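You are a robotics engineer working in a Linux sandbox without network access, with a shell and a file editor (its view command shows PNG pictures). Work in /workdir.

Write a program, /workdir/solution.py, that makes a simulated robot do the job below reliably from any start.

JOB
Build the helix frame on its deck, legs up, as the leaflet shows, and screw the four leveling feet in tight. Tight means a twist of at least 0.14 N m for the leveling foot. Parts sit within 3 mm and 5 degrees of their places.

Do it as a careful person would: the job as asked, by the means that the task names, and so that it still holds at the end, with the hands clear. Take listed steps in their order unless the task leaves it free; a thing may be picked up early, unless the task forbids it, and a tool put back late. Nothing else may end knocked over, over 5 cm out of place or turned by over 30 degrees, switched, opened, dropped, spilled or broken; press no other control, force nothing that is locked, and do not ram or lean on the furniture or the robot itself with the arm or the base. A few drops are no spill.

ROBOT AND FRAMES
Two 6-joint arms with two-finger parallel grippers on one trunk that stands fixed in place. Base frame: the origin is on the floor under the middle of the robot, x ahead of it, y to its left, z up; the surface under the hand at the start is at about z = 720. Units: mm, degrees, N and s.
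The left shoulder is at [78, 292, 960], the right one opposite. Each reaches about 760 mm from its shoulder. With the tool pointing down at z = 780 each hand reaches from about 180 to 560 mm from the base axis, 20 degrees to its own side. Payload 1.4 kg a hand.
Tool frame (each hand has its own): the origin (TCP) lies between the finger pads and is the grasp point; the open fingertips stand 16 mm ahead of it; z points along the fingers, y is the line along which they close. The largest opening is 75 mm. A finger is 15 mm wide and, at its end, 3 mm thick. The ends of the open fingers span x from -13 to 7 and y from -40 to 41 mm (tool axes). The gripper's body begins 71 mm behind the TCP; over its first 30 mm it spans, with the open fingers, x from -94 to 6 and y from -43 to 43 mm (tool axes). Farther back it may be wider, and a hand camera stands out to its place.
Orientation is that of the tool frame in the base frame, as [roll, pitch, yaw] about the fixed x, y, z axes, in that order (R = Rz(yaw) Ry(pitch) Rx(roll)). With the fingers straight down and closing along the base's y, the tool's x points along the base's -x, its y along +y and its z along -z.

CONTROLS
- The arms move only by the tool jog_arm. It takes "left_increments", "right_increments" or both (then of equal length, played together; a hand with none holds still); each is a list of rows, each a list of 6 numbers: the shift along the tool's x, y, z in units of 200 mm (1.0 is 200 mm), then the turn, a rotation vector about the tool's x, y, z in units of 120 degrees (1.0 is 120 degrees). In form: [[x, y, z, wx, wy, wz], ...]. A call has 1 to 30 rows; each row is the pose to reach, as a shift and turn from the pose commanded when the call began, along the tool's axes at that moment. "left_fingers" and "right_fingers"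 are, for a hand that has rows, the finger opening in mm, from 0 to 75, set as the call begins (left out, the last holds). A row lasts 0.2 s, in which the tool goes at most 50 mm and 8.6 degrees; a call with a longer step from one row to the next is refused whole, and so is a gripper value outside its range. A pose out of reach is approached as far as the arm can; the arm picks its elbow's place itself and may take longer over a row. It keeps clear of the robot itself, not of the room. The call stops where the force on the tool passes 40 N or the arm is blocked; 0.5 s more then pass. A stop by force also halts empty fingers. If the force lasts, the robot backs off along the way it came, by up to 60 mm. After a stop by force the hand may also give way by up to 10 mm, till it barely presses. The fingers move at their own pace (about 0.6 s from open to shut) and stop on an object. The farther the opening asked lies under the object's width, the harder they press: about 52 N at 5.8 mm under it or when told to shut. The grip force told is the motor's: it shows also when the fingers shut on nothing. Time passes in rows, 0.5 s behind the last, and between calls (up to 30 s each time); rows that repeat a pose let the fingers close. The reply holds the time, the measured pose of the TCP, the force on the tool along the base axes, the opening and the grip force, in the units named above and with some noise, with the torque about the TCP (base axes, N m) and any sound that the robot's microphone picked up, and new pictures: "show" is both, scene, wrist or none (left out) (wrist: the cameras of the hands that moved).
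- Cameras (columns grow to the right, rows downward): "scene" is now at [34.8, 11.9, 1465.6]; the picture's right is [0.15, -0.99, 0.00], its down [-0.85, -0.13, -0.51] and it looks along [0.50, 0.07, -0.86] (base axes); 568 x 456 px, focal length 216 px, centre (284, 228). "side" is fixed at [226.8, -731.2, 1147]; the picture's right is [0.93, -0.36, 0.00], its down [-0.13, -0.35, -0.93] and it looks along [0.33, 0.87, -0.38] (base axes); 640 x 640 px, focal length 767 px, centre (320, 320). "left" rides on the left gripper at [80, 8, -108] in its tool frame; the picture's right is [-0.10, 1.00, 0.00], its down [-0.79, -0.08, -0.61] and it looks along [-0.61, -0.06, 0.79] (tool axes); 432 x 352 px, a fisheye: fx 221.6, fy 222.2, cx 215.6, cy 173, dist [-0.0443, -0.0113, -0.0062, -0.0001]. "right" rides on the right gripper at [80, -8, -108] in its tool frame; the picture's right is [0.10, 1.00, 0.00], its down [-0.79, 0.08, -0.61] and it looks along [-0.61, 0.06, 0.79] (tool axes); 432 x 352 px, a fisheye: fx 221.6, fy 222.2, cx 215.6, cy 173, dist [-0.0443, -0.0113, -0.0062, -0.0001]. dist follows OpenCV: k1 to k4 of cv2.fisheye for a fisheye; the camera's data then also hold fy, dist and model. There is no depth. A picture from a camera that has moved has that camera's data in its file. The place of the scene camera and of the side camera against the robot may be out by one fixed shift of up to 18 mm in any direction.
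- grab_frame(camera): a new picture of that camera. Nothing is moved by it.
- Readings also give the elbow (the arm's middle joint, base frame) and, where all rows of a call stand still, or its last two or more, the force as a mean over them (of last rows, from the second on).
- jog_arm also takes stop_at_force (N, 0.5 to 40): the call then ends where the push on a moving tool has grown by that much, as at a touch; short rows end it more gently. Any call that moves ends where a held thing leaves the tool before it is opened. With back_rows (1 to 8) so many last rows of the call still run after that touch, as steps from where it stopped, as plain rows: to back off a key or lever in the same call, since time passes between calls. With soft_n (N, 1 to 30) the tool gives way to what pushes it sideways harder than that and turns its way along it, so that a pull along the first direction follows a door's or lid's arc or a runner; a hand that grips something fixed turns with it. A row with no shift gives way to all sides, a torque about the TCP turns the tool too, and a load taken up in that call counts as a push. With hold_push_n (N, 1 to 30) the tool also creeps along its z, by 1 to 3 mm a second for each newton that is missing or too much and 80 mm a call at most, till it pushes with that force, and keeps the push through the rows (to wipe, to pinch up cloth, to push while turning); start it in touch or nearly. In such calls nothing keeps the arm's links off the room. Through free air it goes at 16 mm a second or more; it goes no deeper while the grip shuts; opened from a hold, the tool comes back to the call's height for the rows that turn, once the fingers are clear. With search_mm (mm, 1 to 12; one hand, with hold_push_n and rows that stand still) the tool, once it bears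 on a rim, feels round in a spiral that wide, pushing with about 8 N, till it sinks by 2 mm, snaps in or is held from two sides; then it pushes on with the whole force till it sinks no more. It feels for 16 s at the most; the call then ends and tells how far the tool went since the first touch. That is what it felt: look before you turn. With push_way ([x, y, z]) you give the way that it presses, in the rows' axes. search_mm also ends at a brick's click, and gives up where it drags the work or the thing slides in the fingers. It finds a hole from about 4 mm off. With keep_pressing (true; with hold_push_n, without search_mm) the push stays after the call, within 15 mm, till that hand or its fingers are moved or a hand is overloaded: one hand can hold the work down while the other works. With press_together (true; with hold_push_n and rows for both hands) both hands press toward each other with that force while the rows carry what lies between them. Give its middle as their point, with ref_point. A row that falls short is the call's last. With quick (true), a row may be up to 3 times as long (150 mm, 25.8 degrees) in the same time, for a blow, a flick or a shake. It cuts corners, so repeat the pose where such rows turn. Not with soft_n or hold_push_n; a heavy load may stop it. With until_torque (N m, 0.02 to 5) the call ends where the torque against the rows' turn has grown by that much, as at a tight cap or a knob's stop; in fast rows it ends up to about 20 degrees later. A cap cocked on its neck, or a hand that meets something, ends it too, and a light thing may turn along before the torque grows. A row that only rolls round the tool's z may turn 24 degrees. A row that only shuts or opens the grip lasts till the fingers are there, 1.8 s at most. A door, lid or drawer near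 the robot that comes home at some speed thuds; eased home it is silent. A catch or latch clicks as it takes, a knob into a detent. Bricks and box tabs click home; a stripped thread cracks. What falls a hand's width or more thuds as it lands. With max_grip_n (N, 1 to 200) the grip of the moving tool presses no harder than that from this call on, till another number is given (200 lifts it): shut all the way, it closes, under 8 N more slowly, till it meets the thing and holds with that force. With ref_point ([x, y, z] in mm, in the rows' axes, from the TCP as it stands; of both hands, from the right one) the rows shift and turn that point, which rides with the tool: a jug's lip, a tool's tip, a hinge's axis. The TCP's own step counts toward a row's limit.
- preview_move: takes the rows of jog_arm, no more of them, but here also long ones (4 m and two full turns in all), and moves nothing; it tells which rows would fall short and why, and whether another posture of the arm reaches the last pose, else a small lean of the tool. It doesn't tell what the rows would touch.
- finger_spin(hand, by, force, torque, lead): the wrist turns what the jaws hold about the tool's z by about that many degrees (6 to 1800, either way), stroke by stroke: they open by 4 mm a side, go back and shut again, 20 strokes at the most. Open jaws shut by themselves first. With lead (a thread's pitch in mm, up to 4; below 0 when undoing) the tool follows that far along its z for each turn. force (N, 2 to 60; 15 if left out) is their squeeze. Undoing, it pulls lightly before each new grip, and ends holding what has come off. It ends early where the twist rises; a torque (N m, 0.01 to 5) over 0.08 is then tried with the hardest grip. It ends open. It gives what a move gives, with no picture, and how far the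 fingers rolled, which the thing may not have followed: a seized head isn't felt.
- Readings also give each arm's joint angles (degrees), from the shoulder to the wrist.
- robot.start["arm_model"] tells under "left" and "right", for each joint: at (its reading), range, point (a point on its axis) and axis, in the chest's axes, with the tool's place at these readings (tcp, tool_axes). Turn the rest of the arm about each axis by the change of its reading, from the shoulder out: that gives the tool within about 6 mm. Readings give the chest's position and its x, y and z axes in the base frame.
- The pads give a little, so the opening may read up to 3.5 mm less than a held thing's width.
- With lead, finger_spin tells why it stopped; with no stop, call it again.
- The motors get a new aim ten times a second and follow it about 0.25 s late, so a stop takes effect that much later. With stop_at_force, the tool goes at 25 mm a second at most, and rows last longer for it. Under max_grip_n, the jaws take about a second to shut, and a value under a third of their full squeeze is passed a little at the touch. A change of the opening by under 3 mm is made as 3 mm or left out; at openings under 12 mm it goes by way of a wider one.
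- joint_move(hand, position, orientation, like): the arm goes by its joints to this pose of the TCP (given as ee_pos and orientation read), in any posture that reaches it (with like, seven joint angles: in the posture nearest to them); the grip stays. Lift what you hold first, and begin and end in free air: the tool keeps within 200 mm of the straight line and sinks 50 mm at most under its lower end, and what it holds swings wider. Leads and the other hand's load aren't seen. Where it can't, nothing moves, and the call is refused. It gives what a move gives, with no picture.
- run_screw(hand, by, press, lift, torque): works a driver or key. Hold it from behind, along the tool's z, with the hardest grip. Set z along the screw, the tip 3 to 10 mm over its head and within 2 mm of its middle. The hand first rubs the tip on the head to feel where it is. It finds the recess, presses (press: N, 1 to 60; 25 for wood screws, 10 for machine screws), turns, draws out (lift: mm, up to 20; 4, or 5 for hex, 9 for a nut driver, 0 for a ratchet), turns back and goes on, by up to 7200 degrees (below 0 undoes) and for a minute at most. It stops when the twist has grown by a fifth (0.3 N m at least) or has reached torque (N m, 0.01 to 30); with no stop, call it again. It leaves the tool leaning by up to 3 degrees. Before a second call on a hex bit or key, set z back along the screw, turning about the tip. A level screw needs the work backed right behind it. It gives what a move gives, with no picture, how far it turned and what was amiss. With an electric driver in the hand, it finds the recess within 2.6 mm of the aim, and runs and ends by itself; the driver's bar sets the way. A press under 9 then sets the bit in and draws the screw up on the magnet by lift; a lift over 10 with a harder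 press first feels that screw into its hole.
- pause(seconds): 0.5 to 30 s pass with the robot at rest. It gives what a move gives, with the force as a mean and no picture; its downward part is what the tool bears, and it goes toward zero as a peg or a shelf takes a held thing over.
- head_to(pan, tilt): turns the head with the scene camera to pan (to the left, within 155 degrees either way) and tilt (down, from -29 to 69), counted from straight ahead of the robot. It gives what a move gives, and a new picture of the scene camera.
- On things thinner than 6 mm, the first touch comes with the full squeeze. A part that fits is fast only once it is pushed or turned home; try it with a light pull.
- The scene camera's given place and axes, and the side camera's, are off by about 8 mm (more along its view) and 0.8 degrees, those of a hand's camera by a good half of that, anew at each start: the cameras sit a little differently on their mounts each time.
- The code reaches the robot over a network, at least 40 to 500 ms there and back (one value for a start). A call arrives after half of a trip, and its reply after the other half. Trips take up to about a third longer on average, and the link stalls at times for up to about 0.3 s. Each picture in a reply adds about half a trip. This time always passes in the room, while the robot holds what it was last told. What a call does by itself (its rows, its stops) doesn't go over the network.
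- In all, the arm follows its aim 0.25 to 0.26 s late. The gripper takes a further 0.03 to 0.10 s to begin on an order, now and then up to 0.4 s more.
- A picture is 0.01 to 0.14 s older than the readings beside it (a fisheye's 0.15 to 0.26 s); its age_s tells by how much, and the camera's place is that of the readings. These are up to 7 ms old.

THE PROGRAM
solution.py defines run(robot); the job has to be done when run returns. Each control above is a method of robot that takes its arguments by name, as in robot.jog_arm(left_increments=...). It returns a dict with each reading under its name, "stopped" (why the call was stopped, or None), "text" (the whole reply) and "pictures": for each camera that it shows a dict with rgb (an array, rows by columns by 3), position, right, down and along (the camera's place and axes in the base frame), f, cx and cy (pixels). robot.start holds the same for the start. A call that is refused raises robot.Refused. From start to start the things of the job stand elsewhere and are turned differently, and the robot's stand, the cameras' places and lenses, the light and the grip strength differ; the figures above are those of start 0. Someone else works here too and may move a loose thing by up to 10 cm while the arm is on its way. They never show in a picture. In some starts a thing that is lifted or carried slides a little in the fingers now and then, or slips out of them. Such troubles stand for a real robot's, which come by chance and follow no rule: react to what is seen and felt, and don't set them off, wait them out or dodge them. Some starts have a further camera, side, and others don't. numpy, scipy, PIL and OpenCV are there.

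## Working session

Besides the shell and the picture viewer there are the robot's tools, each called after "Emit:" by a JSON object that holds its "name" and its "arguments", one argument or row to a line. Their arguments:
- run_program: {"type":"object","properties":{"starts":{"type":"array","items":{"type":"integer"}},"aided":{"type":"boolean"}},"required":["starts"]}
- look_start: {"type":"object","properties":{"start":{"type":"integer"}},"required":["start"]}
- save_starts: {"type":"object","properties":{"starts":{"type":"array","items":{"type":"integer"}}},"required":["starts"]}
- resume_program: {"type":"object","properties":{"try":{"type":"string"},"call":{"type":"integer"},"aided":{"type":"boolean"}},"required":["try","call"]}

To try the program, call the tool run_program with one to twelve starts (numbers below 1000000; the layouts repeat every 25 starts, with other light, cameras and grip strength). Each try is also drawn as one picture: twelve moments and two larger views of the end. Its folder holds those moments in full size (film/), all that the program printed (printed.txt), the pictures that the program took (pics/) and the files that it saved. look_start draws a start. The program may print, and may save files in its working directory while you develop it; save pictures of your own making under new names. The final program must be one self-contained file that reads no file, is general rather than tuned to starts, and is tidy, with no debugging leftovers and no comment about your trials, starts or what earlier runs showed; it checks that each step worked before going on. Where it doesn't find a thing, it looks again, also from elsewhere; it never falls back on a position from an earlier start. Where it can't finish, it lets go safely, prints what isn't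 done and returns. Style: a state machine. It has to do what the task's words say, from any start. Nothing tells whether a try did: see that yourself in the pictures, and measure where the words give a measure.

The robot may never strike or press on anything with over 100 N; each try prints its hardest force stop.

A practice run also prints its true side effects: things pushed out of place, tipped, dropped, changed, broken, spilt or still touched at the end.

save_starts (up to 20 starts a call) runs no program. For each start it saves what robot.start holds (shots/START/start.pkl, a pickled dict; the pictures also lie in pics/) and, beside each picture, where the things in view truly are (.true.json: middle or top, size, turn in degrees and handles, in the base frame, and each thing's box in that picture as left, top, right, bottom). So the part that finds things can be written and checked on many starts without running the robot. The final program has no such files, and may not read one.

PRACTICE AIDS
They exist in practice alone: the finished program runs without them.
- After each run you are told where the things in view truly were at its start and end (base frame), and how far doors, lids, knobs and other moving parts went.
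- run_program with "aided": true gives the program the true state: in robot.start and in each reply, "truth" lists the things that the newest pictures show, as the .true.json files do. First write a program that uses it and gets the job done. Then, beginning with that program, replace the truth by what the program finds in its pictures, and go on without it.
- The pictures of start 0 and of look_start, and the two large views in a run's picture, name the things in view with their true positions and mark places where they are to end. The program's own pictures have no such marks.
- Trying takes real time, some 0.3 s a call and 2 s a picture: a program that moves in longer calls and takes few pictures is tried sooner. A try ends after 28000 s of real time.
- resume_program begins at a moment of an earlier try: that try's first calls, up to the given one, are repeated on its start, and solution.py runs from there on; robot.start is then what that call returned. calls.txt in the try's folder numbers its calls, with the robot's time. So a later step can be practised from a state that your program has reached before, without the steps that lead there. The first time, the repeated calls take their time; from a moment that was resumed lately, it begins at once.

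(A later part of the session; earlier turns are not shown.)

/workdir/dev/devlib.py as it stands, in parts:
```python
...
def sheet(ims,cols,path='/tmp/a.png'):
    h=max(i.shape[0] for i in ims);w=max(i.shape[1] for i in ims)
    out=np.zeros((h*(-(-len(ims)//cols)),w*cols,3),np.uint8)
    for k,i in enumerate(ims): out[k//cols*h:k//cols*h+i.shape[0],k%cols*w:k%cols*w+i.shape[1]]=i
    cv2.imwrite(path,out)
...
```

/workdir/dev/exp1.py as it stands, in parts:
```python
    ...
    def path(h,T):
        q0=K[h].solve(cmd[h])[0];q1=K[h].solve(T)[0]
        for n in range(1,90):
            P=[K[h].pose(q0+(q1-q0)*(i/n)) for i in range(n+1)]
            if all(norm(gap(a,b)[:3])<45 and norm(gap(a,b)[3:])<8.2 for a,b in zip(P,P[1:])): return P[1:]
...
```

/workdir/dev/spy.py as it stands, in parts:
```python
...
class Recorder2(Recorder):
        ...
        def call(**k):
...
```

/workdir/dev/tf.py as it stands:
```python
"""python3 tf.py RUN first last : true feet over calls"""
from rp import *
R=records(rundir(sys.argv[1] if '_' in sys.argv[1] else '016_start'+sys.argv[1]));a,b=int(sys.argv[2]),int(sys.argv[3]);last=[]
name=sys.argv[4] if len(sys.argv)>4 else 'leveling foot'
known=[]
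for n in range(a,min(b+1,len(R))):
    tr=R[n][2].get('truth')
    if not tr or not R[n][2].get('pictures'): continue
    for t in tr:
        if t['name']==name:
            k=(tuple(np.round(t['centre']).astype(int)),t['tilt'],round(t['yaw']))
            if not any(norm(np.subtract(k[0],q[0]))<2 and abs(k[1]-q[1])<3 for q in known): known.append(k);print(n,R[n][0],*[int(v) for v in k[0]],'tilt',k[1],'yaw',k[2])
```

```bash
cd /workdir/runs; awk 'f||/^212 /{f=1;print}' 016_start60/log.txt | cut -c1-170 | grep -v "^    fit_foot 4\|^    fit_foot 7\|look r" | head -90
```

```text
212 == choose t=649 
212 == take t=649 foot right seat None stop None passed False score -0.5 grasp [0.6 -0.0 0.8 -5.6 0.0 -18.9]
    fit_foot 1 1.28 [-0.0 -0.1 -1.0 355.9 -292.3 727.9]
    fit_foot 1 1.26 [-0.0 -0.1 -1.0 355.6 -292.8 727.7]
    fit_foot 3 1.30 [-0.0 -0.1 -1.0 355.5 -295.2 729.7]
213   foot moved [0.3 -0.1 -1.2 -5.0 1.4 -0.1] T est-true [1.3 -1.2 0.6] z735 tilt 164/174
216   clasp True 6.1 err [-0.2 1.4 1.5 0.4 -0.3 0.2]
217 == set_down t=680 
221 PRINT the foot is laid down to be taken anew
221 == choose t=694 
221 == find_feet t=694 
225 == choose t=703 
225 == take t=703 foot right seat None stop None passed False score -0.5 grasp [0.3 0.6 0.8 -2.8 -4.8 -18.9]
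    fit_foot 1 1.28 [0.0 0.0 -1.0 332.4 -287.9 726.9]
    fit_foot 1 1.29 [-0.0 0.0 -1.0 332.4 -288.0 727.4]
    fit_foot 3 1.18 [0.0 -0.0 -1.0 332.6 -288.7 727.2]
226   foot moved [-0.3 -0.3 0.3 -2.0 0.1 -0.0] T est-true [1.3 -0.5 0.2] z733 tilt 180/178
230   clasp True 6.3 err [1.0 1.4 3.5 0.8 0.3 -0.4]
231 == set_down t=737 
235 PRINT the foot is laid down to be taken anew
235 == choose t=752 
235 == find_feet t=752 
239 == choose t=762 
239 == take t=762 foot right seat None stop None passed False score -0.5 grasp [0.6 0.3 0.8 -4.8 -2.8 -18.9]
    fit_foot 1 1.29 [-0.0 0.3 -1.0 326.4 -287.8 729.9]
    fit_foot 1 1.16 [-0.0 0.0 -1.0 328.0 -282.7 727.3]
    fit_foot 3 1.07 [-0.0 0.0 -1.0 327.3 -287.2 727.0]
240   foot moved [-0.7 -1.5 2.9 18.7 3.1 0.3] T est-true [0.4 -3.6 2.6] z733 tilt 180/162
240 PRINT the foot lies otherwise than thought
240 == choose t=778 
240 == take t=778 foot right seat None stop None passed False score 2.5 grasp [-0.8 0.0 0.6 5.6 0.0 -17.2]
    fit_foot 1 1.03 [-0.0 0.0 -1.0 328.1 -288.1 727.0]
    fit_foot 1 1.03 [-0.0 -0.0 -1.0 328.1 -288.5 727.0]
    fit_foot 2 1.06 [-0.0 -0.0 -1.0 327.4 -287.2 726.8]
241   foot moved [1.0 0.4 -3.1 -18.0 -1.9 0.0] T est-true [1.2 -1.6 -0.2] z733 tilt 180/180
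241 PRINT the foot lies otherwise than thought
241 == choose t=796 
241 == take t=796 foot right seat None stop None passed False score -0.5 grasp [0.6 0.3 0.8 -4.8 -2.8 -18.9]
    fit_foot 1 1.21 [-0.0 0.0 -1.0 327.8 -284.3 727.1]
    fit_foot 1 1.19 [-0.0 -0.0 -1.0 327.1 -287.1 727.1]
    fit_foot 3 1.10 [-0.0 -0.0 -1.0 327.3 -284.7 727.2]
242   foot moved [-0.2 2.5 0.4 -1.4 1.7 -0.0] T est-true [1.1 1.4 0.2] z733 tilt 180/178
247 PRINT the fingers missed the foot
247 == choose t=828 
247 == take t=828 foot right seat None stop None passed False score -0.9 grasp [0.5 0.5 0.8 -4.0 -4.0 -18.9]
    fit_foot 1 1.28 [-0.0 0.0 -1.0 334.2 -279.7 727.3]
    fit_foot 1 1.27 [-0.0 0.0 -1.0 334.0 -280.1 727.3]
    fit_foot 3 0.77 [-0.0 0.0 -1.0 327.6 -284.6 727.2]
248   foot moved [6.9 4.8 0.1 4.1 -0.4 -0.1] T est-true [2.0 0.8 0.3] z733 tilt 180/177
253 PRINT the fingers missed the foot
253 == choose t=857 
253 == take t=857 foot right seat None stop None passed False score -4.4 grasp [0.3 0.6 0.8 -2.8 -4.8 -18.9]
    fit_foot 1 1.24 [-0.1 0.0 -1.0 339.3 -276.7 727.7]
    fit_foot 1 1.24 [-0.1 0.1 -1.0 339.5 -276.6 727.7]
    fit_foot 2 1.01 [-0.0 0.1 -1.0 335.1 -280.4 727.8]
254   foot moved [5.5 3.0 0.4 0.4 2.8 0.1] T est-true [3.0 0.8 0.7] z733 tilt 180/175
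259 PRINT the fingers missed the foot
259 == choose t=886 
259 == take t=886 foot right seat None stop None passed False score -11.0 grasp [0.3 0.6 0.8 -2.8 -4.8 -18.9]
    fit_foot 1 1.16 [-0.0 -0.0 -1.0 348.1 -275.2 727.1]
    fit_foot 1 1.16 [-0.0 0.0 -1.0 348.1 -275.1 727.1]
    fit_foot 2 0.63 [0.0 0.0 -1.0 348.2 -274.6 727.1]
260   foot moved [8.6 1.7 -0.6 -3.2 -2.4 0.1] T est-true [3.5 1.8 0.1] z733 tilt 180/178
265 PRINT the fingers missed the foot
265 == choose t=915 
265 == take t=915 foot right seat None stop None passed False score -1.4 grasp [0.2 -0.4 0.9 -1.7 2.9 -21.6]
    fit_foot 1 0.68 [-0.3 -0.0 -1.0 356.7 -274.6 729.4]
    fit_foot 1 0.97 [0.0 -0.2 -1.0 361.4 -273.5 729.0]
    fit_foot 2 0.55 [0.1 -0.1 -1.0 361.5 -272.6 727.7]
266   foot moved [13.5 1.7 1.9 -12.2 -3.8 0.4] T est-true [0.4 -0.4 1.8] z733 tilt 180/167
266 PRINT the foot lies otherwise than thought
266 == choose t=930 
266 == take t=930 foot right seat None stop None passed False score -1.0 grasp [0.4 0.2 0.9 -2.9 -1.7 -21.6]
    fit_foot 1 1.16 [0.0 0.1 -1.0 362.1 -272.3 727.4]
    fit_foot 1 1.12 [0.0 0.0 -1.0 362.0 -272.3 727.0]
    fit_foot 2 1.09 [0.1 -0.0 -1.0 361.7 -272.8 727.4]
267   foot moved [0.2 0.9 -1.6 11.9 -1.4 0.7] T est-true [0.2 -1.0 0.4] z733 tilt 180/177
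267 PRINT the foot lies otherwise than thought
267 == choose t=946 
267 == take t=946 foot right seat None stop None passed False score -3.6 grasp [0.6 0.2 0.8 -5.4 -1.4 -18.9]
    fit_foot 1 1.24 [-0.0 0.0 -1.0 362.2 -270.9 727.2]
    fit_foot 1 1.23 [-0.0 0.0 -1.0 362.3 -270.8 727.3]
    fit_foot 3 1.13 [0.0 -0.0 -1.0 362.0 -273.0 727.3]
268   foot moved [0.2 -0.5 -0.1 -1.0 1.0 -0.1] T est-true [0.5 -1.0 0.3] z733 tilt 180/177
272   clasp False 20.4 err [2.3 -0.5 1.8 0.1 -0.7 -0.1]
274 PRINT the fingers missed the foot
274 == choose t=983 
274 == take t=983 foot right seat None stop None passed False score -10.1 grasp [0.6 0.2 0.8 -5.4 -1.4 -18.9]
    fit_foot 1 1.25 [-0.1 -0.0 -1.0 362.8 -269.8 727.5]
    fit_foot 1 1.25 [-0.1 -0.1 -1.0 362.7 -270.0 727.8]
```

```bash
cd /workdir/dev; cat pv.py; python3 pv.py 016_start60 214 218 222 227 232 236 243 248 249 -s 1.2 -c 3
```

```text
"""python3 pv.py RUN calls... [-s scale] [-c cols]: raw pictures of those calls"""
from devlib import *
a=sys.argv[1:];sc=1.;cols=4
if '-s' in a: i=a.index('-s');sc=float(a[i+1]);del a[i:i+2]
if '-c' in a: i=a.index('-c');cols=int(a[i+1]);del a[i:i+2]
if os.path.exists('/tmp/a.png'): os.remove('/tmp/a.png')
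ims=[]
for x in a:
    if 'start' in x: R=records('/workdir/runs/'+x);continue
    for c,p in R[int(x)][2]['pictures'].items():
        im=cv2.resize(p['rgb'][:,:,::-1],None,fx=sc,fy=sc,interpolation=cv2.INTER_CUBIC).copy();cv2.putText(im,x+c[0],(5,20),0,.7,(0,255,255),2);ims.append(im)
sheet(ims,cols)
```

View /tmp/a.png

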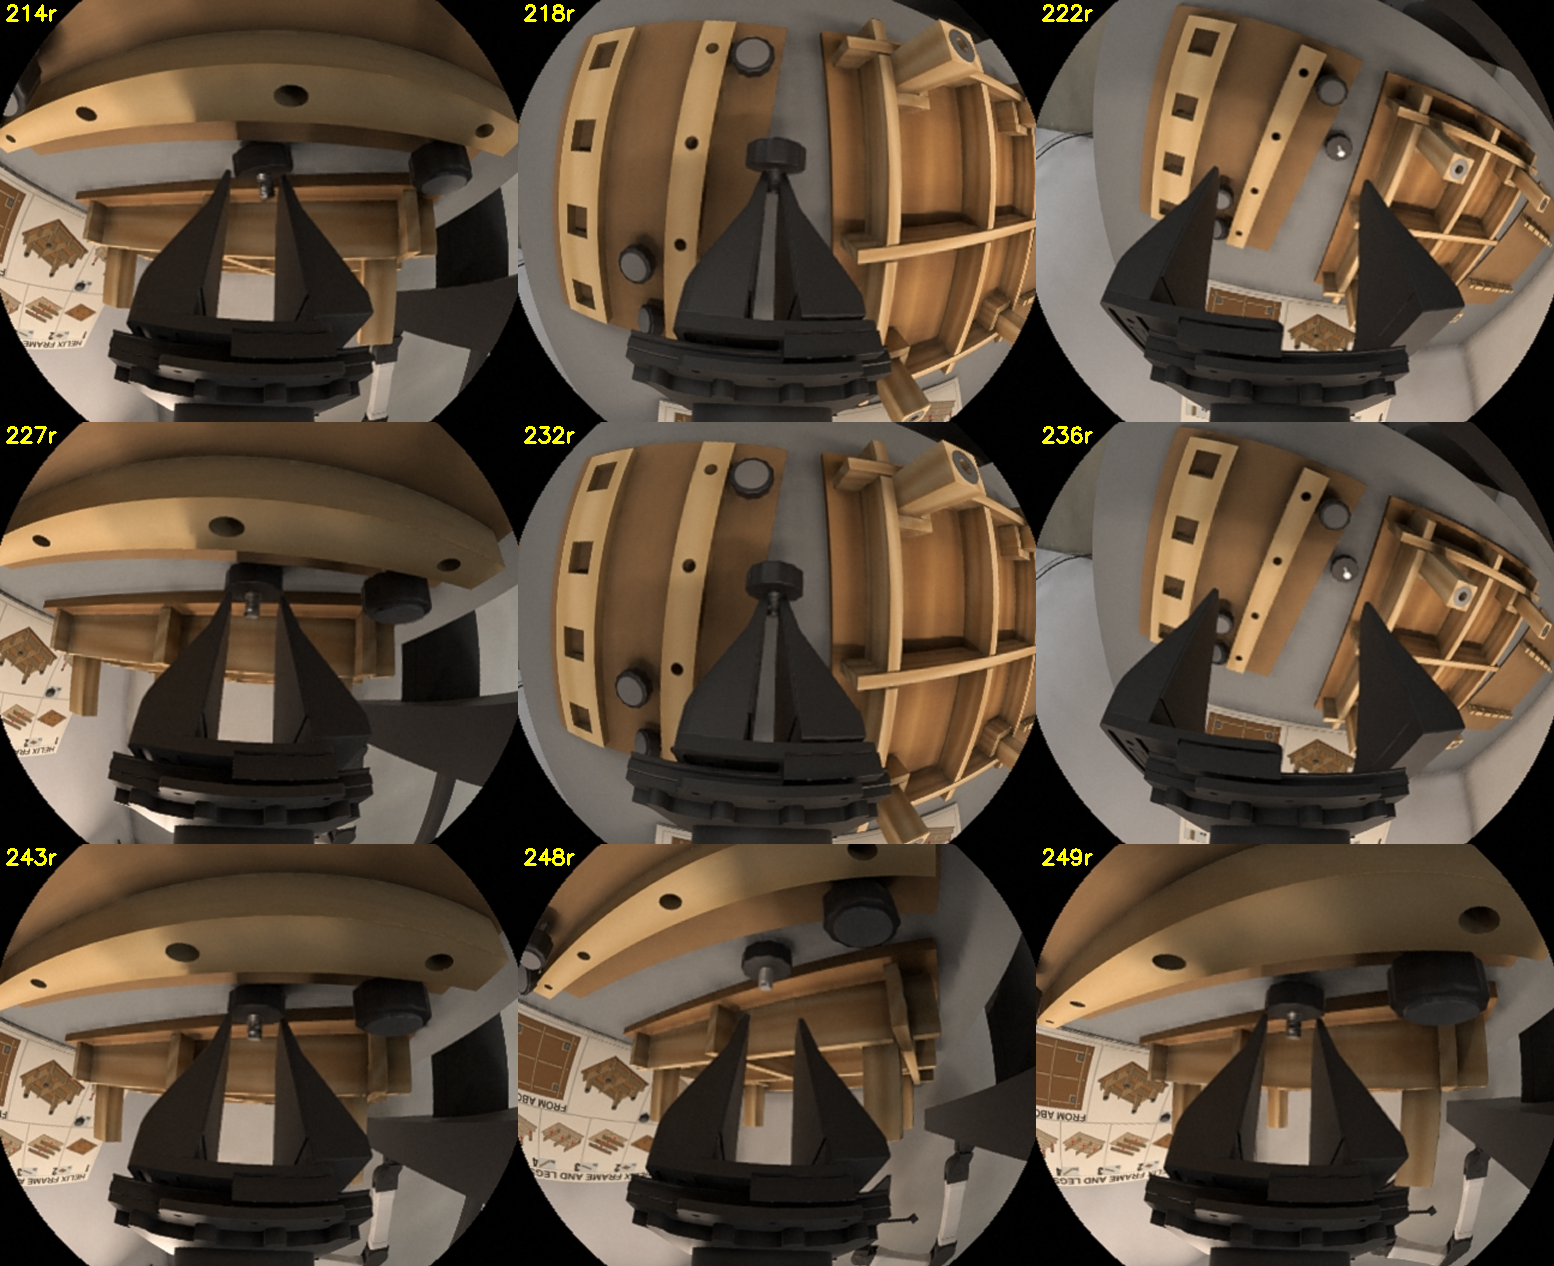

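```bash
cd /workdir/runs; grep -E "PRINT|  ! " 016_start70/log.txt | cut -c1-150; awk 'f||/leg . is in place/{c++} c>=4{f=1;print}' 016_start70/log.txt | cut -c1-150 | grep -v "^    fit_foot\|look r\|look l" | awk '/== screw/{g=1} g' | awk '{ if ($2=="torque") {printf "%s:%s/%s/%s/%s ", $1,$3,$4,$6,$NF} else print "\n"$0}' | cut -c1-3800 | head -40
```

```text
28 PRINT the long joist is laid down to be taken anew
33 PRINT the long joist can't be seated as it lies in the fingers
33 PRINT the long joist can't be handed over
38 PRINT the long joist is laid down to be taken anew
54 PRINT long joist 3 is in place
70 PRINT long joist 2 is in place
90 PRINT long joist 1 is in place
99 PRINT the cross joist is laid down to be taken anew
116 PRINT cross joist 3 is in place
133 PRINT cross joist 2 is in place
148 PRINT cross joist 1 is in place
164 PRINT leg 4 is in place
180 PRINT leg 3 is in place
196 PRINT leg 2 is in place
210 PRINT leg 1 is in place
544   ! jog_arm stopped in row 2 (left hand): the held thing left the tool; the commanded pose is now the measured one ['stopped in row 2 (left hand):
546 PRINT the fingers are off the foot
594 PRINT the foot doesn't get tight
595 PRINT not done: 4 x foot

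226 == screw t=728 

  stroke left 36 [15.] [-75.]
233:0.05/90/-0.9/28.7 237:0.13/180/-0.4/28.7 241:0.10/270/-0.8/28.0 245:0.14/360/-0.5/28.0 249:0.12/450/-0.2/28.7 255:0.10/540/-0.9/28.3 259:0.10/630/-0.8/27.6 263:0.06/720/-0.7/28.0 267:0.11/810/-0.6/28.0 271:0.16/900/-0.3/27.6 275:0.18/990/-0.7/28.3 279:0.14/1080/-0.4/28.3 284:0.14/1170/-0.7/28.3 288:0.15/1260/-0.6/28.0 292:0.11/1340/-0.9/27.6 293:0.09/1350/-0.8/27.6 297:0.06/1362/-0.4/27.6 298:0.10/1374/-0.6/27.6 299:0.07/1386/-0.7/27.6 300:0.09/1398/-0.8/27.6 301:0.11/1410/-0.9/27.6 302:0.11/1422/-1.1/27.6 303:0.04/1434/-1.1/27.6 307:0.14/1446/-0.8/28.0 308:0.21/1458/-1.1/28.0 309:0.23/1470/-1.4/28.0 310:0.24/1482/-1.1/28.0 311:0.16/1494/-1.2/28.0 312:0.20/1506/-1.3/28.0 313:0.22/1518/-0.8/27.6 317:0.19/1530/-1.1/28.0 318:0.17/1542/-1.2/28.0 319:0.20/1554/-1.0/28.0 320:0.21/1566/-1.2/28.0 321:0.26/1578/-1.7/27.6 322:0.25/1590/-1.4/27.6 323:0.22/1602/-1.3/27.6 329:0.23/1614/-0.8/27.6 330:0.26/1626/-1.3/27.6 331:0.16/1638/-1.2/27.6 332:0.16/1650/-1.4/27.6 333:0.27/1662/-1.4/27.6 334:0.20/1674/-1.3/27.6 335:0.18/1686/-0.9/27.6 339:0.20/1698/-0.8/28.3 340:0.21/1710/-1.6/28.0 341:0.26/1722/-1.4/28.0 342:0.30/1734/-1.8/28.0 343:0.25/1746/-1.4/27.6 344:0.22/1758/-1.5/27.6 345:0.22/1770/-1.7/27.6 350:0.35/1782/-1.6/28.3 351:0.23/1794/-1.4/28.0 352:0.20/1806/-1.1/28.3 353:0.21/1818/-1.4/28.0 354:0.21/1830/-1.3/28.0 355:0.09/1842/-0.9/27.6 356:0.31/1854/-1.6/27.6 360:0.20/1866/-1.4/28.0 361:0.24/1878/-1.3/28.0 362:0.19/1890/-1.3/28.0 363:0.28/1902/-1.5/28.0 364:0.22/1914/-1.3/28.0 365:0.14/1926/-1.1/27.6 366:0.27/1938/-1.0/27.6 372:0.33/1950/-1.6/28.7 373:0.26/1962/-1.3/28.7 374:0.23/1974/-1.6/28.7 375:0.13/1986/-1.3/28.3 376:0.23/1998/-1.5/28.3 377:0.21/2010/-1.3/27.6 378:0.26/2022/-1.0/26.6 383:0.21/2034/-1.3/28.3 384:0.24/2046/-1.2/28.0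 385:0.17/2058/-1.2/28.0 386:0.29/2070/-1.9/28.0 387:0.25/2082/-1.3/27.6 388:0.20/2094/-1.3/27.6 389:0.32/2106/-1.6/27.6 393:0.24/2118/-1.5/28.3 394:0.18/2130/-1.2/28.0 395:0.16/2142/-1.3/28.0 396:0.26/2154/-1.5/28.0 397:0.26/2166/-1.3/28.0 398:0.17/2178/-1.2/27.6 399:0.19/2190/-1.2/27.6 404:0.33/2202/-1.7/28.3 405:0.23/2214/-1.3/28.3 406:0.29/2226/-1.4/28.3 407:0.30/2238/-1.8/28.3 408:0.25/2250/-1.3/28.0 409:0.19/2262/-1.3/27.6 410:0.31/2274/-1.5/27.6 415:0.30/2286/-1.5/28.7 416:0.30/2298/-1.3/28.3 417:0.11/2310/-1.2/28.3 418:0.26/2322/-1.6/28.3 419:0.20/2334/-1.4/28.0 420:0.19/2346/-1.3/28.0 421:0.21/2358/-1.6/28.0 427:0.24/2370/-1.6/28.3 428:0.21/2382/-1.2/28.3 429:0.18/2394/-1.2/28.0 430:0.25/2406/-1.6/28.3 431:0.19/2418/-1.3/28.0 432:0.25/2430/-0.9/27.6 433:0.28/2442/-1.5/27.6 437:0.27/2454/-1.4/28.3 438:0.23/2466/-1.1/28.0 439:0.20/2478/-1.3/28.0 440:0.28/2490/-1.6/28.3 441:0.22/2502/-1.2/28.0 442:0.18/2514/-1.2/27.6 443:0.32/2526/-1.5/27.6 448:0.26/2538/-1.5/28.3 449:0.22/2550/-1.2/28.0 450:0.20/2562/-1.4/28.0 451:0.25/2574/-1.5/28.0 452:0.23/2586/-1.0/28.0 453:0.15/2598/-1.2/27.6 454:0.33/2610/-1.8/27.6 458:0.25/2622/-1.5/28.3 459:0.21/2634/-1.2/28.3 460:0.17/2646/-1.3/28.3 461:0.24/2658/-1.5/28.3 462:0.18/2670/-1.3/28.0 463:0.25/2682/-1.4/27.6 464:0.32/2694/-1.6/27.6 468:0.29/2706/-1.4/28.3 469:0.17/2718/-1.2/28.0 470:0.14/2730/-1.4/28.3 471:0.27/2742/-1.5/28.3 472:0.19/2754/-1.2/28.0 473:0.18/2766/-1.2/27.6 474:0.25/2778/-1.2/27.6 478:0.32/2790/-1.8/28.3 479:0.22/2802/-1.4/28.0 480:0.24/2814/-1.4/28.0 481:0.24/2826/-1.8/28.0 482:0.22/2838/-1.3/28.0 483:0.20/2850/-1.4/27.6 484:0.26/2862/-1.6/27.6 488:0.19/2874/-1.1/27.6 489:0.18/2886/-0.9/27.6 490:0.15/2898/-1.0/27.6 491:0.19/2910/-1.3/27.6 492:0.22/2922/-1.1/27.6 493:0.20/2934/-1.1/27.6 494:0.16/2946/-1.1/27.6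 499:0.26/2958/-1.6/28.3 500:0.24/2970/-1.3/28.0 501:0.15/2982/-1.4/28.0 502:0.25/2994/-1.5/28.0 503:0.23/3006/-1.4/28.0 504:0.15/3018/-1.2/27.6 505:0.28/3030/-1.7/27.6 509:0.24/3042/-1.3/28.0 510:0.16/3054/-1.3/27.6 511:0.06/3066/-0.7/2
544   ! jog_arm stopped in row 2 (left hand): the held thing left the tool; the commanded pose is now the measured one ['stopped in row 2 (left hand):

546 PRINT the fingers are off the foot

546 == screw t=1376 

  stroke left 36 [15.] [-75.]
555:0.26/3354/-1.6/28.3 556:0.20/3366/-1.1/28.3 557:0.18/3378/-1.2/28.3 558:0.28/3390/-1.6/28.3 559:0.23/3402/-1.1/28.0 560:0.23/3414/-1.5/28.0 561:0.34/3426/-1.6/27.6 565:0.31/3438/-1.2/28.3 566:0.18/3450/-1.3/28.0 567:0.20/3462/-1.1/28.0 568:0.25/3474/-1.5/28.0 569:0.23/3486/-1.2/28.0 570:0.16/3498/-1.2/27.6 571:0.32/3510/-1.5/27.6 576:0.29/3522/-1.5/28.3 577:0.23/3534/-1.3/28.0 578:0.19/3546/-1.2/28.0 579:0.26/3558/-1.5/28.3 580:0.25/3570/-1.2/28.0 581:0.14/3582/-0.9/27.6 582:0.34/3594/-1.6/27.6 587:0.27/3606/-1.8/28.7 588:0.20/3618/-1.4/28.7 589:0.18/3630/-1.5/28.7 590:0.23/3642/-1.3/28.3 591:0.20/3654/-1.6/28.3 592:0.19/3666/-1.1/27.6 593:0.14/3678/-1.0/26.2 
594 PRINT the foot doesn't get tight

594 == give_up t=1469 

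594 == finish t=1469 

595 PRINT not done: 4 x foot
```

```bash
cd /workdir/runs; grep -E "PRINT|  ! " 016_start72/log.txt | cut -c1-150;  grep -E "PRINT|  ! " 016_start53/log.txt | cut -c1-150; cd ../dev; python3 tf.py 72 0 900; echo; python3 tf.py 53 0 900
```

```text
36 PRINT long joist 3 is in place
52 PRINT long joist 2 is in place
69 PRINT the long joist isn't home
76 PRINT the long joist has slid in the fingers
87 PRINT long joist 1 is in place
97 PRINT the cross joist is laid down to be taken anew
114 PRINT cross joist 2 is in place
124 PRINT the cross joist is laid down to be taken anew
140 PRINT cross joist 3 is in place
156 PRINT cross joist 1 is in place
173 PRINT leg 4 is in place
188 PRINT leg 2 is in place
203 PRINT leg 1 is in place
219 PRINT leg 3 is in place
224 PRINT the foot lies otherwise than thought
234 PRINT the foot is laid down to be taken anew
240 PRINT the foot is hard to see
246 PRINT the fingers missed the foot
251 PRINT the fingers missed the foot
256 PRINT the fingers missed the foot
257 PRINT the foot lies otherwise than thought
260 PRINT the foot is not where it was
300 PRINT the foot didn't go home
321 PRINT the foot didn't go home
342 PRINT the foot didn't go home
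363 PRINT the foot didn't go home
384 PRINT the foot didn't go home
388 PRINT the foot is laid down to be taken anew
389 PRINT not done: 4 x foot
28 PRINT the long joist is laid down to be taken anew
51 PRINT long joist 1 is in place
65 PRINT long joist 2 is in place
84 PRINT long joist 3 is in place
93 PRINT the cross joist is laid down to be taken anew
110 PRINT cross joist 1 is in place
127 PRINT cross joist 2 is in place
154 PRINT cross joist 3 is in place
169 PRINT leg 3 is in place
184 PRINT leg 2 is in place
198 PRINT leg 4 is in place
212 PRINT leg 1 is in place
217 PRINT the foot lies otherwise than thought
222 PRINT the fingers missed the foot
224 PRINT the foot is hard to see
225 PRINT the foot lies otherwise than thought
350 PRINT foot 3 is in place
427 PRINT foot 1 is in place
428 PRINT the foot lies otherwise than thought
430 PRINT the foot is hard to see
435 PRINT the fingers missed the foot
436 PRINT the foot lies otherwise than thought
442 PRINT the fingers missed the foot
445 PRINT the foot is not where it was
533 PRINT foot 2 is in place
538 PRINT the foot has slid in the fingers
548 PRINT the foot is not where it was
561 PRINT no foot can be taken
571 PRINT no foot can be taken
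584 PRINT the foot is not where it was
597 PRINT no foot can be taken
607 PRINT no foot can be taken
617 PRINT no foot can be taken
627 PRINT no foot can be taken
637 PRINT no foot can be taken
651 PRINT the foot is not where it was
664 PRINT no foot can be taken
677 PRINT no foot can be taken
678 PRINT not done: 1 x foot
0 start 377 -355 733 tilt 180 yaw 24
0 start 367 -466 739 tilt 0 yaw -94
0 start 454 -351 733 tilt 180 yaw -4
0 start 580 -463 739 tilt 0 yaw 70
231 jog_arm 403 -382 789 tilt 106 yaw 89
235 jog_arm 407 -356 735 tilt 94 yaw 8
280 jog_arm 458 -31 869 tilt 17 yaw 133
281 jog_arm 456 -29 850 tilt 16 yaw 133
285 jog_arm 455 -29 844 tilt 16 yaw 133
291 jog_arm 453 -32 846 tilt 16 yaw 132
297 jog_arm 454 -34 847 tilt 16 yaw 132
299 grab_frame 457 -33 842 tilt 15 yaw 132
301 jog_arm 457 -31 881 tilt 15 yaw 117
302 jog_arm 456 -30 852 tilt 15 yaw 117
306 jog_arm 455 -32 845 tilt 16 yaw 117
318 jog_arm 455 -30 846 tilt 15 yaw 117
320 grab_frame 458 -29 841 tilt 14 yaw 117
322 jog_arm 454 -30 872 tilt 15 yaw 117
333 jog_arm 452 -33 844 tilt 15 yaw 117
341 grab_frame 457 -31 842 tilt 14 yaw 117
344 jog_arm 458 -32 850 tilt 14 yaw 117
362 grab_frame 459 -32 842 tilt 13 yaw 117
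364 jog_arm 459 -31 881 tilt 14 yaw 117
385 jog_arm 578 -464 791 tilt 13 yaw 70

0 start 519 -412 739 tilt 0 yaw 90
0 start 428 -403 739 tilt 0 yaw -19
0 start 616 -323 739 tilt 0 yaw -128
0 start 602 -402 739 tilt 0 yaw -102
230 jog_arm 513 -3 869 tilt 5 yaw -159
231 jog_arm 516 -5 855 tilt 6 yaw -160
232 jog_arm 514 -7 852 tilt 5 yaw -160
236 jog_arm 512 -5 846 tilt 5 yaw -160
242 jog_arm 515 -8 846 tilt 5 yaw -160
251 grab_frame 514 -8 835 tilt 3 yaw -160
254 jog_arm 512 -4 835 tilt 0 yaw -160
283 jog_arm 512 -5 833 tilt 0 yaw 45
313 jog_arm 512 -5 831 tilt 0 yaw 123
357 jog_arm 502 -242 882 tilt 0 yaw 150
358 jog_arm 499 -243 850 tilt 1 yaw 150
359 jog_arm 500 -242 852 tilt 1 yaw 150
364 grab_frame 502 -242 835 tilt 1 yaw 150
386 jog_arm 501 -242 833 tilt 0 yaw -130
396 jog_arm 501 -242 831 tilt 0 yaw 162
427 jog_arm 514 -6 830 tilt 0 yaw -176
463 jog_arm 327 -235 877 tilt 3 yaw -94
464 jog_arm 323 -232 853 tilt 3 yaw -94
468 jog_arm 322 -232 847 tilt 5 yaw -94
475 grab_frame 325 -230 835 tilt 2 yaw -94
475 grab_frame 498 -242 830 tilt 0 yaw 149
478 jog_arm 322 -232 835 tilt 0 yaw -94
491 jog_arm 323 -231 833 tilt 0 yaw 168
506 jog_arm 323 -231 831 tilt 0 yaw -160
538 jog_arm 339 3 879 tilt 1 yaw -142
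539 jog_arm 338 9 887 tilt 1 yaw -142
540 jog_arm 336 8 858 tilt 3 yaw -143
543 grab_frame 336 10 842 tilt 3 yaw -142
546 jog_arm 340 -32 742 tilt 180 yaw -169
```

```bash
cd /workdir/dev; cat > pc.py <<'E'
"""python3 pc.py RUN:call[:cx,cy] ... [-w size] [-s scale] [-c cols] crops of raw pictures"""
from devlib import *
a=sys.argv[1:];o={'-w':140,'-s':3,'-c':4}
for k in o:
    if k in a: i=a.index(k);o[k]=float(a[i+1]);del a[i:i+2]
if os.path.exists('/tmp/a.png'): os.remove('/tmp/a.png')
ims=[];rec=functools.lru_cache(None)(records)
for x in a:
    r,n,*c=x.split(':');R=rec('/workdir/runs/'+(r if '_' in r else '016_start'+r))
    for cam,p in R[int(n)][2]['pictures'].items():
        cx,cy=map(float,c[0].split(',')) if c else (214,140)
        im=cv2.resize(cv2.getRectSubPix(np.ascontiguousarray(p['rgb'][:,:,::-1]),(int(o['-w']),)*2,(cx,cy)),None,fx=o['-s'],fy=o['-s'],interpolation=cv2.INTER_CUBIC);cv2.putText(im,x,(5,20),0,.7,(0,255,255),2);ims.append(im)
sheet(ims,int(o['-c']))
E
python3 pc.py 72:280 72:281 72:285 72:301 53:230 53:231 53:357 53:463 53:538 53:539 53:540 53:543 -w 130 -s 3; cd ../runs; awk 'f||/^277 /{f=1;print}' 016_start72/log.txt | cut -c1-150 | head -22;  awk 'f||/^533 PRINT/{f=1;print}' 016_start53/log.txt | cut -c1-150 | head -42
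```

```text
533 PRINT foot 2 is in place
533 == choose t=1756 
533 == take t=1756 foot right seat 3 stop 3 passed False score 16.3 grasp [0.0 0.0 -1.0 -0.4 -1.4 11.0]
534 look r   ok 0.92/573 inn [0.9 -0.2 0.8 -0.1 0.1 0.1]
    fit_foot 1 1.34 [0.0 0.0 1.0 429.5 -404.4 744.8]
    fit_foot 1 1.35 [-0.0 0.0 1.0 429.3 -404.5 744.9]
    fit_foot 3 1.34 [0.0 -0.0 1.0 429.2 -404.3 744.8]
534   foot moved [-0.6 0.5 0.0 0.3 0.3 -0.0] T est-true [-1.8 0.8 -0.2] z739 tilt 0/1
535 look r   ok 0.84/416 inn [-0.0 -0.0 0.6 -0.0 0.2 -0.0]
536   clasp True 28.4 err [0.5 -0.8 0.8 -0.2 -0.1 -0.3]
537 == bring t=1772 
538 look r   ok 0.83/839 inn [-1.9 0.2 -2.2 -0.0 0.4 -0.1] | leg 0.76/69 d[-0.1 0.2 0.0 0.0 0.0 0.2] T est-true [0.9 -0.0 0.1] z779 tilt 0/0
    fit_foot 1 0.90 [0.0 -0.0 1.0 340.6 2.0 883.4]
    fit_foot 1 1.06 [-0.0 -0.0 1.0 342.5 -1.1 878.3]
538   foot moved [1.9 -2.5 -5.7 1.7 -0.6 0.0] T est-true [2.2 -2.5 -6.7] z879 tilt 1/2
538 PRINT the foot has slid in the fingers
538 == bring t=1778 
539 look r   ok 0.83/836 inn [0.1 0.0 -1.2 0.0 0.1 -0.0] | leg 0.68/62 d[0.1 0.1 0.0 -0.0 -0.0 0.1] T est-true [0.8 0.1 0.1] z779 tilt 0/0
    fit_foot 1 0.98 [0.0 -0.0 1.0 341.4 5.1 886.8]
    fit_foot 1 1.01 [-0.0 0.0 1.0 342.4 3.8 885.3]
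539   foot moved [-0.1 0.1 -0.1 1.0 1.0 0.0] T est-true [1.9 -2.4 -6.2] z887 tilt 1/2
539 == seat t=1780 
540 look r   ok 0.83/803 inn [-0.1 0.6 -1.2 0.1 0.3 -0.0] | leg 0.75/43 d[-0.0 0.4 -0.0 0.0 0.0 0.1] T est-true [0.4 0.1 0.1] z779 tilt 0/0
    fit_foot 1 0.99 [0.0 -0.0 1.0 339.6 3.7 858.0]
540   foot moved [-0.1 -0.1 -0.1 0.9 1.3 -0.0] T est-true [1.8 -3.1 -6.0] z858 tilt 3/2
540   misfit [0.0 1.0 17.3] F [-0.5 -0.8 0.4]
541   misfit [0.4 1.7 1.4] F [-1.0 -0.1 0.8]
543 look r   ok 0.84/785 inn [-0.3 0.2 -0.8 -0.0 -0.0 0.0]
543   misfit [2.4 0.2 0.4] F [-2.0 -2.8 1.0]
543 == let_go t=1791 
546 look r   ok 0.86/992 inn [0.3 -0.5 -1.4 0.0 0.2 -0.1]
    fit_foot 1 0.03 [0.0 -0.0 1.0 341.8 3.6 840.9]
    fit_foot 1 0.25 [0.0 0.0 1.0 338.9 7.2 831.0]
546 == look_again t=1798 
547 look r   ok 0.86/569 inn [-0.7 -0.6 -0.8 -0.0 0.2 -0.1]
    fit_foot 1 0.14 [-0.0 0.0 1.0 339.6 5.7 840.9]
    fit_foot 1 0.18 [0.0 0.0 1.0 339.1 5.5 843.3]
548 look r   ok 0.87/934 inn [1.3 0.6 -0.6 0.1 0.4 0.0]
    fit_foot 1 -0.01 [0.0 -0.0 1.0 340.9 3.3 840.8]
    fit_foot 1 0.17 [-0.0 0.1 1.0 341.9 0.2 840.3]
548 PRINT the foot is not where it was
548 == survey t=1806 
```

View /tmp/a.png

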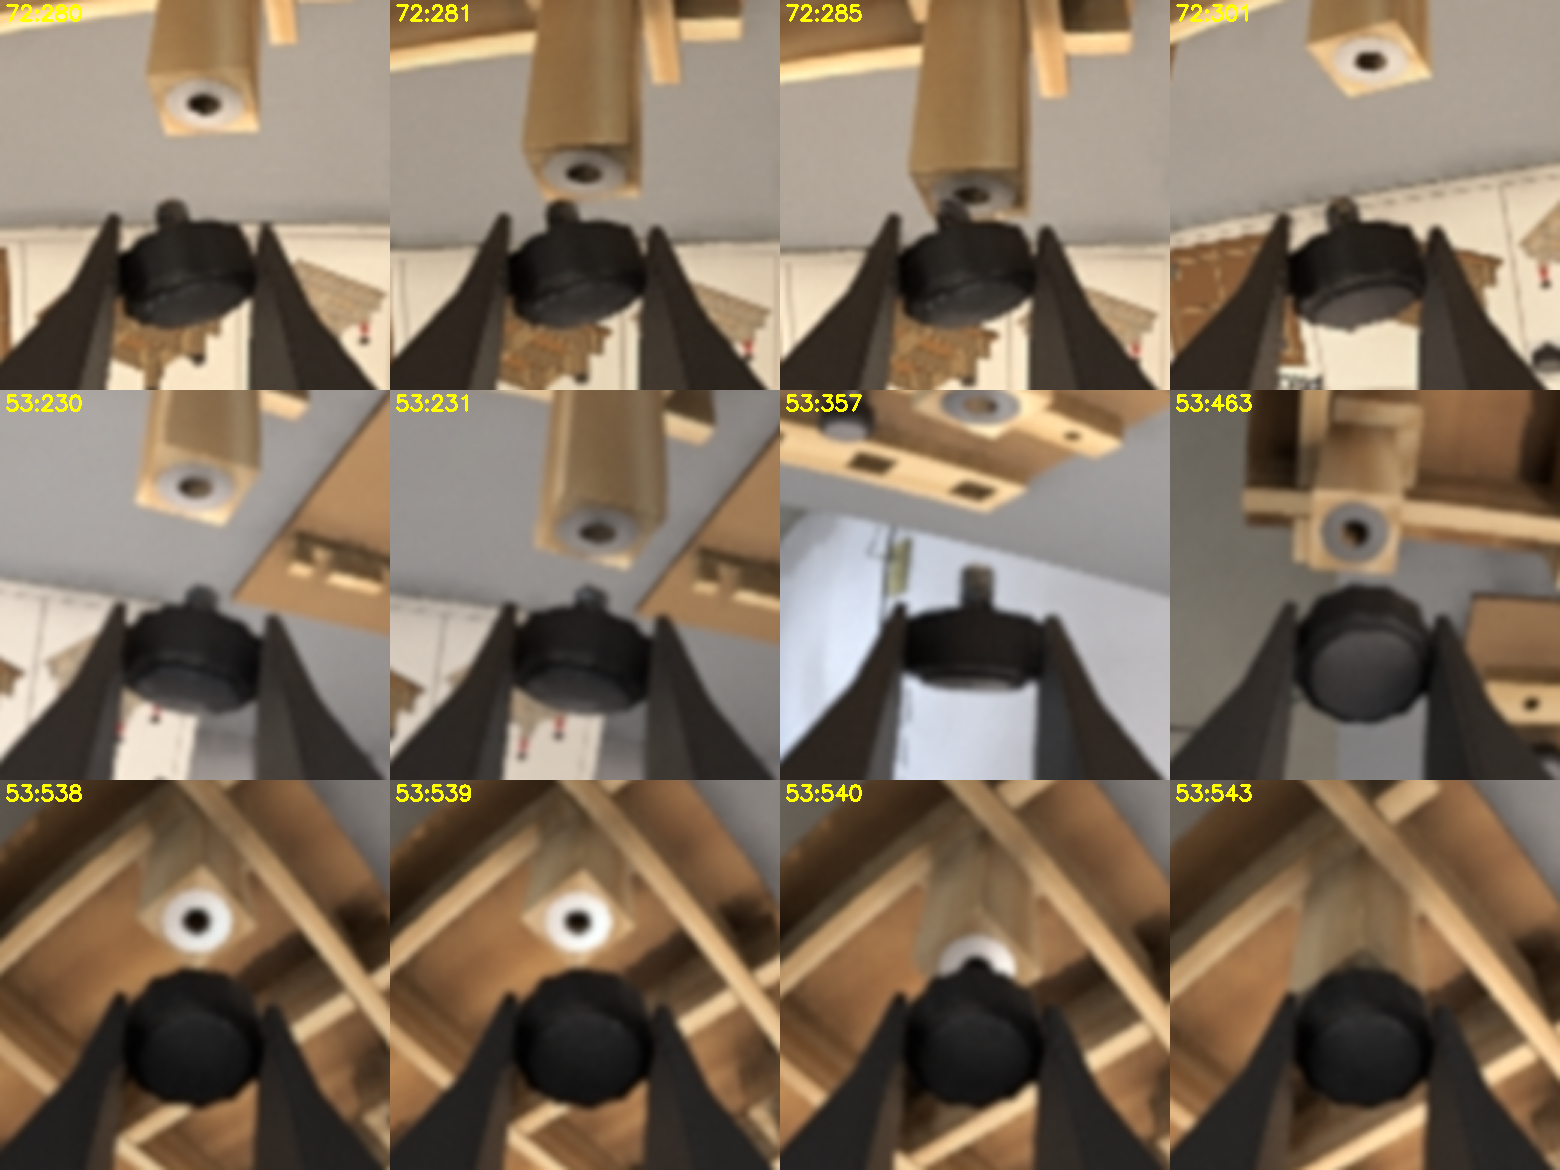

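```bash
cd /workdir/dev; cat devlib.py; cat t15.py | head -40; grep -n "find_feet\|== " ../runs/016_start53/log.txt | grep -A1 find_feet | head -20; awk 'f||/^212 PRINT/{f=1;print}' ../runs/016_start53/log.txt | cut -c1-150 | grep -v "^    fit_foot 4\|look r" | head -42
```

```text
import glob, json, pickle, os, sys
def source(skip=()):
    return '\n\n'.join(open(f).read() for f in sorted(glob.glob('/workdir/dev/src/*.py')) if os.path.basename(f)[:2] not in skip)
for _f in sorted(glob.glob('/workdir/dev/src/*.py')):
    exec(compile(open(_f).read(),_f,'exec'))
np.set_printoptions(precision=2,suppress=True,linewidth=170)
def loadpic(base):
    p=json.load(open(base+'.json')); p['rgb']=cv2.imread(base+'.png')[:,:,::-1].copy(); return p
def things(s):
    seen={}
    for f in sorted(glob.glob(f'/workdir/shots/{s}/pics/*.true.json')):
        for t in json.load(open(f))['things']: seen[(t['name'],tuple(t['centre']))]=t
    return list(seen.values())
def overlay(fit,v=0,sc=2):
    view=fit.views[v]
    im=cv2.resize(view.rgb[:,:,::-1],None,fx=sc,fy=sc,interpolation=cv2.INTER_CUBIC).copy()
    scene=fit.layout(fit.x)
    for k,t in fit.traces:
        if k!=v: continue
        uv=view.project(carry(scene[v][t.index][1],t.points))
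        for p,g in zip(uv,t.good):
            c=np.rint((p+0.5)*sc-0.5).astype(int)
            cv2.circle(im,(int(c[0]),int(c[1])),1,(0,200,0) if g else (255,0,255),-1)
    return im
def sheet(ims,cols,path='/tmp/a.png'):
    h=max(i.shape[0] for i in ims);w=max(i.shape[1] for i in ims)
    out=np.zeros((h*(-(-len(ims)//cols)),w*cols,3),np.uint8)
    for k,i in enumerate(ims): out[k//cols*h:k//cols*h+i.shape[0],k%cols*w:k%cols*w+i.shape[1]]=i
    cv2.imwrite(path,out)
def records(run):
    import glob
    d=run if os.path.isdir(str(run)) else glob.glob(f'/workdir/runs/{run}*')[0]
    out=[];f=open(d+'/rec.pkl','rb')
    while True:
        try: n,k,r=pickle.load(f)
        except Exception: break
        for p in (r.get('pictures') or {}).values(): p['rgb']=cv2.imdecode(p['rgb'],1)
        out.append((n,k,r))
    return out
from devlib import *
import time
EDGE=[266,334,190,326,214,298,210,270,190,246,202,206,250,246,274,326,242,270,206,246,358,182,262,218,274]
def truth_frames(s):
    T=things(s);t=[t for t in T if t['name']=='frame deck'][0];D=planar(*t['centre'][:2],720,t['yaw'])
    J=np.array(sorted([t['centre'] for t in T if 'joist' in t['name'] and 'rack' not in t['name']],key=lambda c:c[1]));d=J[-1]-J[0]
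    JR=planar(*J.mean(0)[:2],720,np.degrees(np.arctan2(-d[0],d[1])))
    L=np.array(sorted([t['centre'] for t in T if t['name']=='frame leg']));d=L[-1]-L[0]
    LR=planar(*L.mean(0)[:2],720,np.degrees(np.arctan2(d[1],d[0])))@shift(0,50)
    return D,JR,LR
def true_feet(s):
    LR=truth_frames(s)[2];out=[];fit=pickle.load(open('/workdir/dev/feet_fit.pkl','rb'))
    for k,t in enumerate(t for t in things(s) if 'foot' in t['name']):
        y=carry(inv(LR),t['centre'])[1];d=fit[s,k][:3,2]*(1,1,0) if (s,k) in fit else np.array([.2,1 if y>50 else -1,0])
        a=np.radians(t['tilt']);out.append(aligned(shift(*t['centre']),LR[:3,:3]@(unit(d)*np.sin(a)+EZ*np.cos(a)))@shift(z=6))
    return out
def setup(s,dx=0,dy=0):
    W=World(pickle.load(open(f'/workdir/shots/{s}/start.pkl','rb')));D,JR,LR=truth_frames(s)
    W.place('deck',shift(dx,dy)@D);W.place('joist rack',JR);W.place('leg rack',LR)
    W.items=[Item('deck',DECK,'deck',np.eye(4)),Item('rack',JOIST_RACK,'joist rack',np.eye(4)),Item('rack',LEG_RACK,'leg rack',np.eye(4))]
    W.items+=[Item(k,KINDS[k].shape,'joist rack',b) for k,b in JOIST_BERTHS]+[Item('leg',LEG,'leg rack',b) for b in LEG_BERTHS]
    for t in things(s):
        if 'foot' in t['name']:
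            P=planar(*t['centre'],t['yaw']*1.0)@turn(y=t['tilt'])
            W.items.append(Item('foot',FOOT,'table',shift(z=-TABLE)@P@shift(z=6 if t['tilt']!=48 else 3)))
    P=Planner(W);P.fences=fences(D,JR);return W,P,D
def simulate(W,P):
    out=[]
    for name,kind in KINDS.items():
        parts=[i for i in W.items if i.kind==name];seats=list(range(len(kind.seats)));txt=''
        while parts:
            r=P.next_route(parts,seats)
            if r is None: txt+=f' FAIL{len(parts)}';break
            txt+=f" {r.hand[0].upper()}{'p' if r.passed else 'r' if r.stop!=r.seat else ''}{r.score:.0f}"
            r.part.parent,r.part.pose='deck',kind.seats[r.seat];parts.remove(r.part);seats.remove(r.seat)
        out.append(txt)
    return '|'.join(out)
def strokes(W):
    out=[]
    for S in KINDS['foot'].seats:
9:7 == find_feet t=20 
28:11 == draw_deck t=30 
--
253:212 == find_feet t=727 
272:216 == choose t=739 
--
555:451 == find_feet t=1516 
587:458 == choose t=1536 
--
715:554 == find_feet t=1827 
747:561 == choose t=1847 
--
757:567 == find_feet t=1873 
776:571 == choose t=1883 
--
786:577 == find_feet t=1904 
805:581 == choose t=1914 
--
826:590 == find_feet t=1947 
858:597 == choose t=1967 
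212 PRINT leg 1 is in place
212 == choose t=727 
212 == find_feet t=727 
216 == choose t=739 
216 == take t=739 foot right seat None stop None passed False score 2.4 grasp [0.9 -0.5 -0.0 -10.3 4.2 -6.0]
    fit_foot 1 0.83 [1.0 -0.2 -0.1 404.2 -257.9 783.5]
    fit_foot 1 1.04 [1.0 0.0 -0.0 404.5 -254.2 783.8]
    fit_foot 3 0.80 [1.0 -0.0 -0.1 402.7 -255.7 784.3]
217   foot moved [5.1 10.2 1.5 0.1 -3.0 0.5] T est-true [-32.6 149.5 45.0] z739 tilt 0/91
217 PRINT the foot lies otherwise than thought
217 == choose t=756 
217 == take t=756 foot right seat None stop None passed False score 2.4 grasp [0.9 -0.5 -0.0 -10.3 4.2 -6.0]
    fit_foot 1 1.01 [1.0 -0.0 -0.1 402.7 -254.6 784.3]
    fit_foot 1 1.05 [1.0 -0.0 0.1 403.5 -255.5 784.5]
    fit_foot 2 1.08 [1.0 0.0 -0.1 402.7 -254.8 784.1]
218   foot moved [-1.9 -0.7 0.3 -0.1 2.2 -1.7] T est-true [-34.3 148.8 45.5] z739 tilt 0/94
220   clasp False 0.0 err [-0.6 -0.3 -0.4 -0.0 -0.1 0.1]
222 PRINT the fingers missed the foot
222 == choose t=782 
222 == take t=782 foot right seat None stop None passed False score 2.4 grasp [0.7 0.7 -0.0 -6.7 -8.8 -6.0]
    fit_foot 1 0.54 [1.0 0.0 -0.1 405.7 -247.2 784.1]
    fit_foot 1 0.71 [0.0 -0.0 -1.0 415.7 -242.6 776.0]
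223 == look_again t=798 
    fit_foot 1 0.85 [1.0 -0.0 -0.0 398.8 -258.6 783.3]
    fit_foot 1 0.86 [1.0 -0.1 -0.0 399.7 -259.1 783.7]
    fit_foot 3 0.83 [1.0 -0.0 -0.1 402.3 -256.7 784.3]
224   foot moved [-0.1 -2.1 0.2 -0.1 1.2 -1.0] T est-true [-34.4 146.9 45.8] z739 tilt 0/95
224 PRINT the foot is hard to see
224 == choose t=802 
224 == take t=802 foot right seat None stop None passed False score 2.0 grasp [1.0 -0.3 -0.0 -10.2 4.3 -6.0]
    fit_foot 1 0.85 [0.1 -0.8 0.6 413.1 -254.2 784.6]
    fit_foot 1 0.92 [0.0 -0.8 0.6 414.8 -254.7 784.5]
    fit_foot 3 0.42 [-0.0 -0.8 0.6 411.0 -254.6 784.3]
225   foot moved [12.5 2.2 0.2 -6.6 -56.8 -71.2] T est-true [-16.2 153.6 41.7] z739 tilt 0/51
225 PRINT the foot lies otherwise than thought
225 == choose t=817 
225 == take t=817 foot right seat 2 stop 2 passed False score 8.8 grasp [0.4 0.4 -0.9 -4.8 -4.8 8.8]
    fit_foot 1 1.10 [0.0 0.0 1.0 617.2 -324.5 744.8]
    fit_foot 1 1.10 [0.0 0.0 1.0 616.9 -324.8 744.9]
    fit_foot 3 1.14 [0.0 0.0 1.0 617.0 -324.3 744.9]
226   foot moved [0.3 -0.4 0.1 -0.4 2.2 -0.0] T est-true [-3.0 -2.0 -0.1] z739 tilt 0/2
228   clasp True 28.4 err [-1.0 0.2 -0.7 0.5 0.3 0.0]
```

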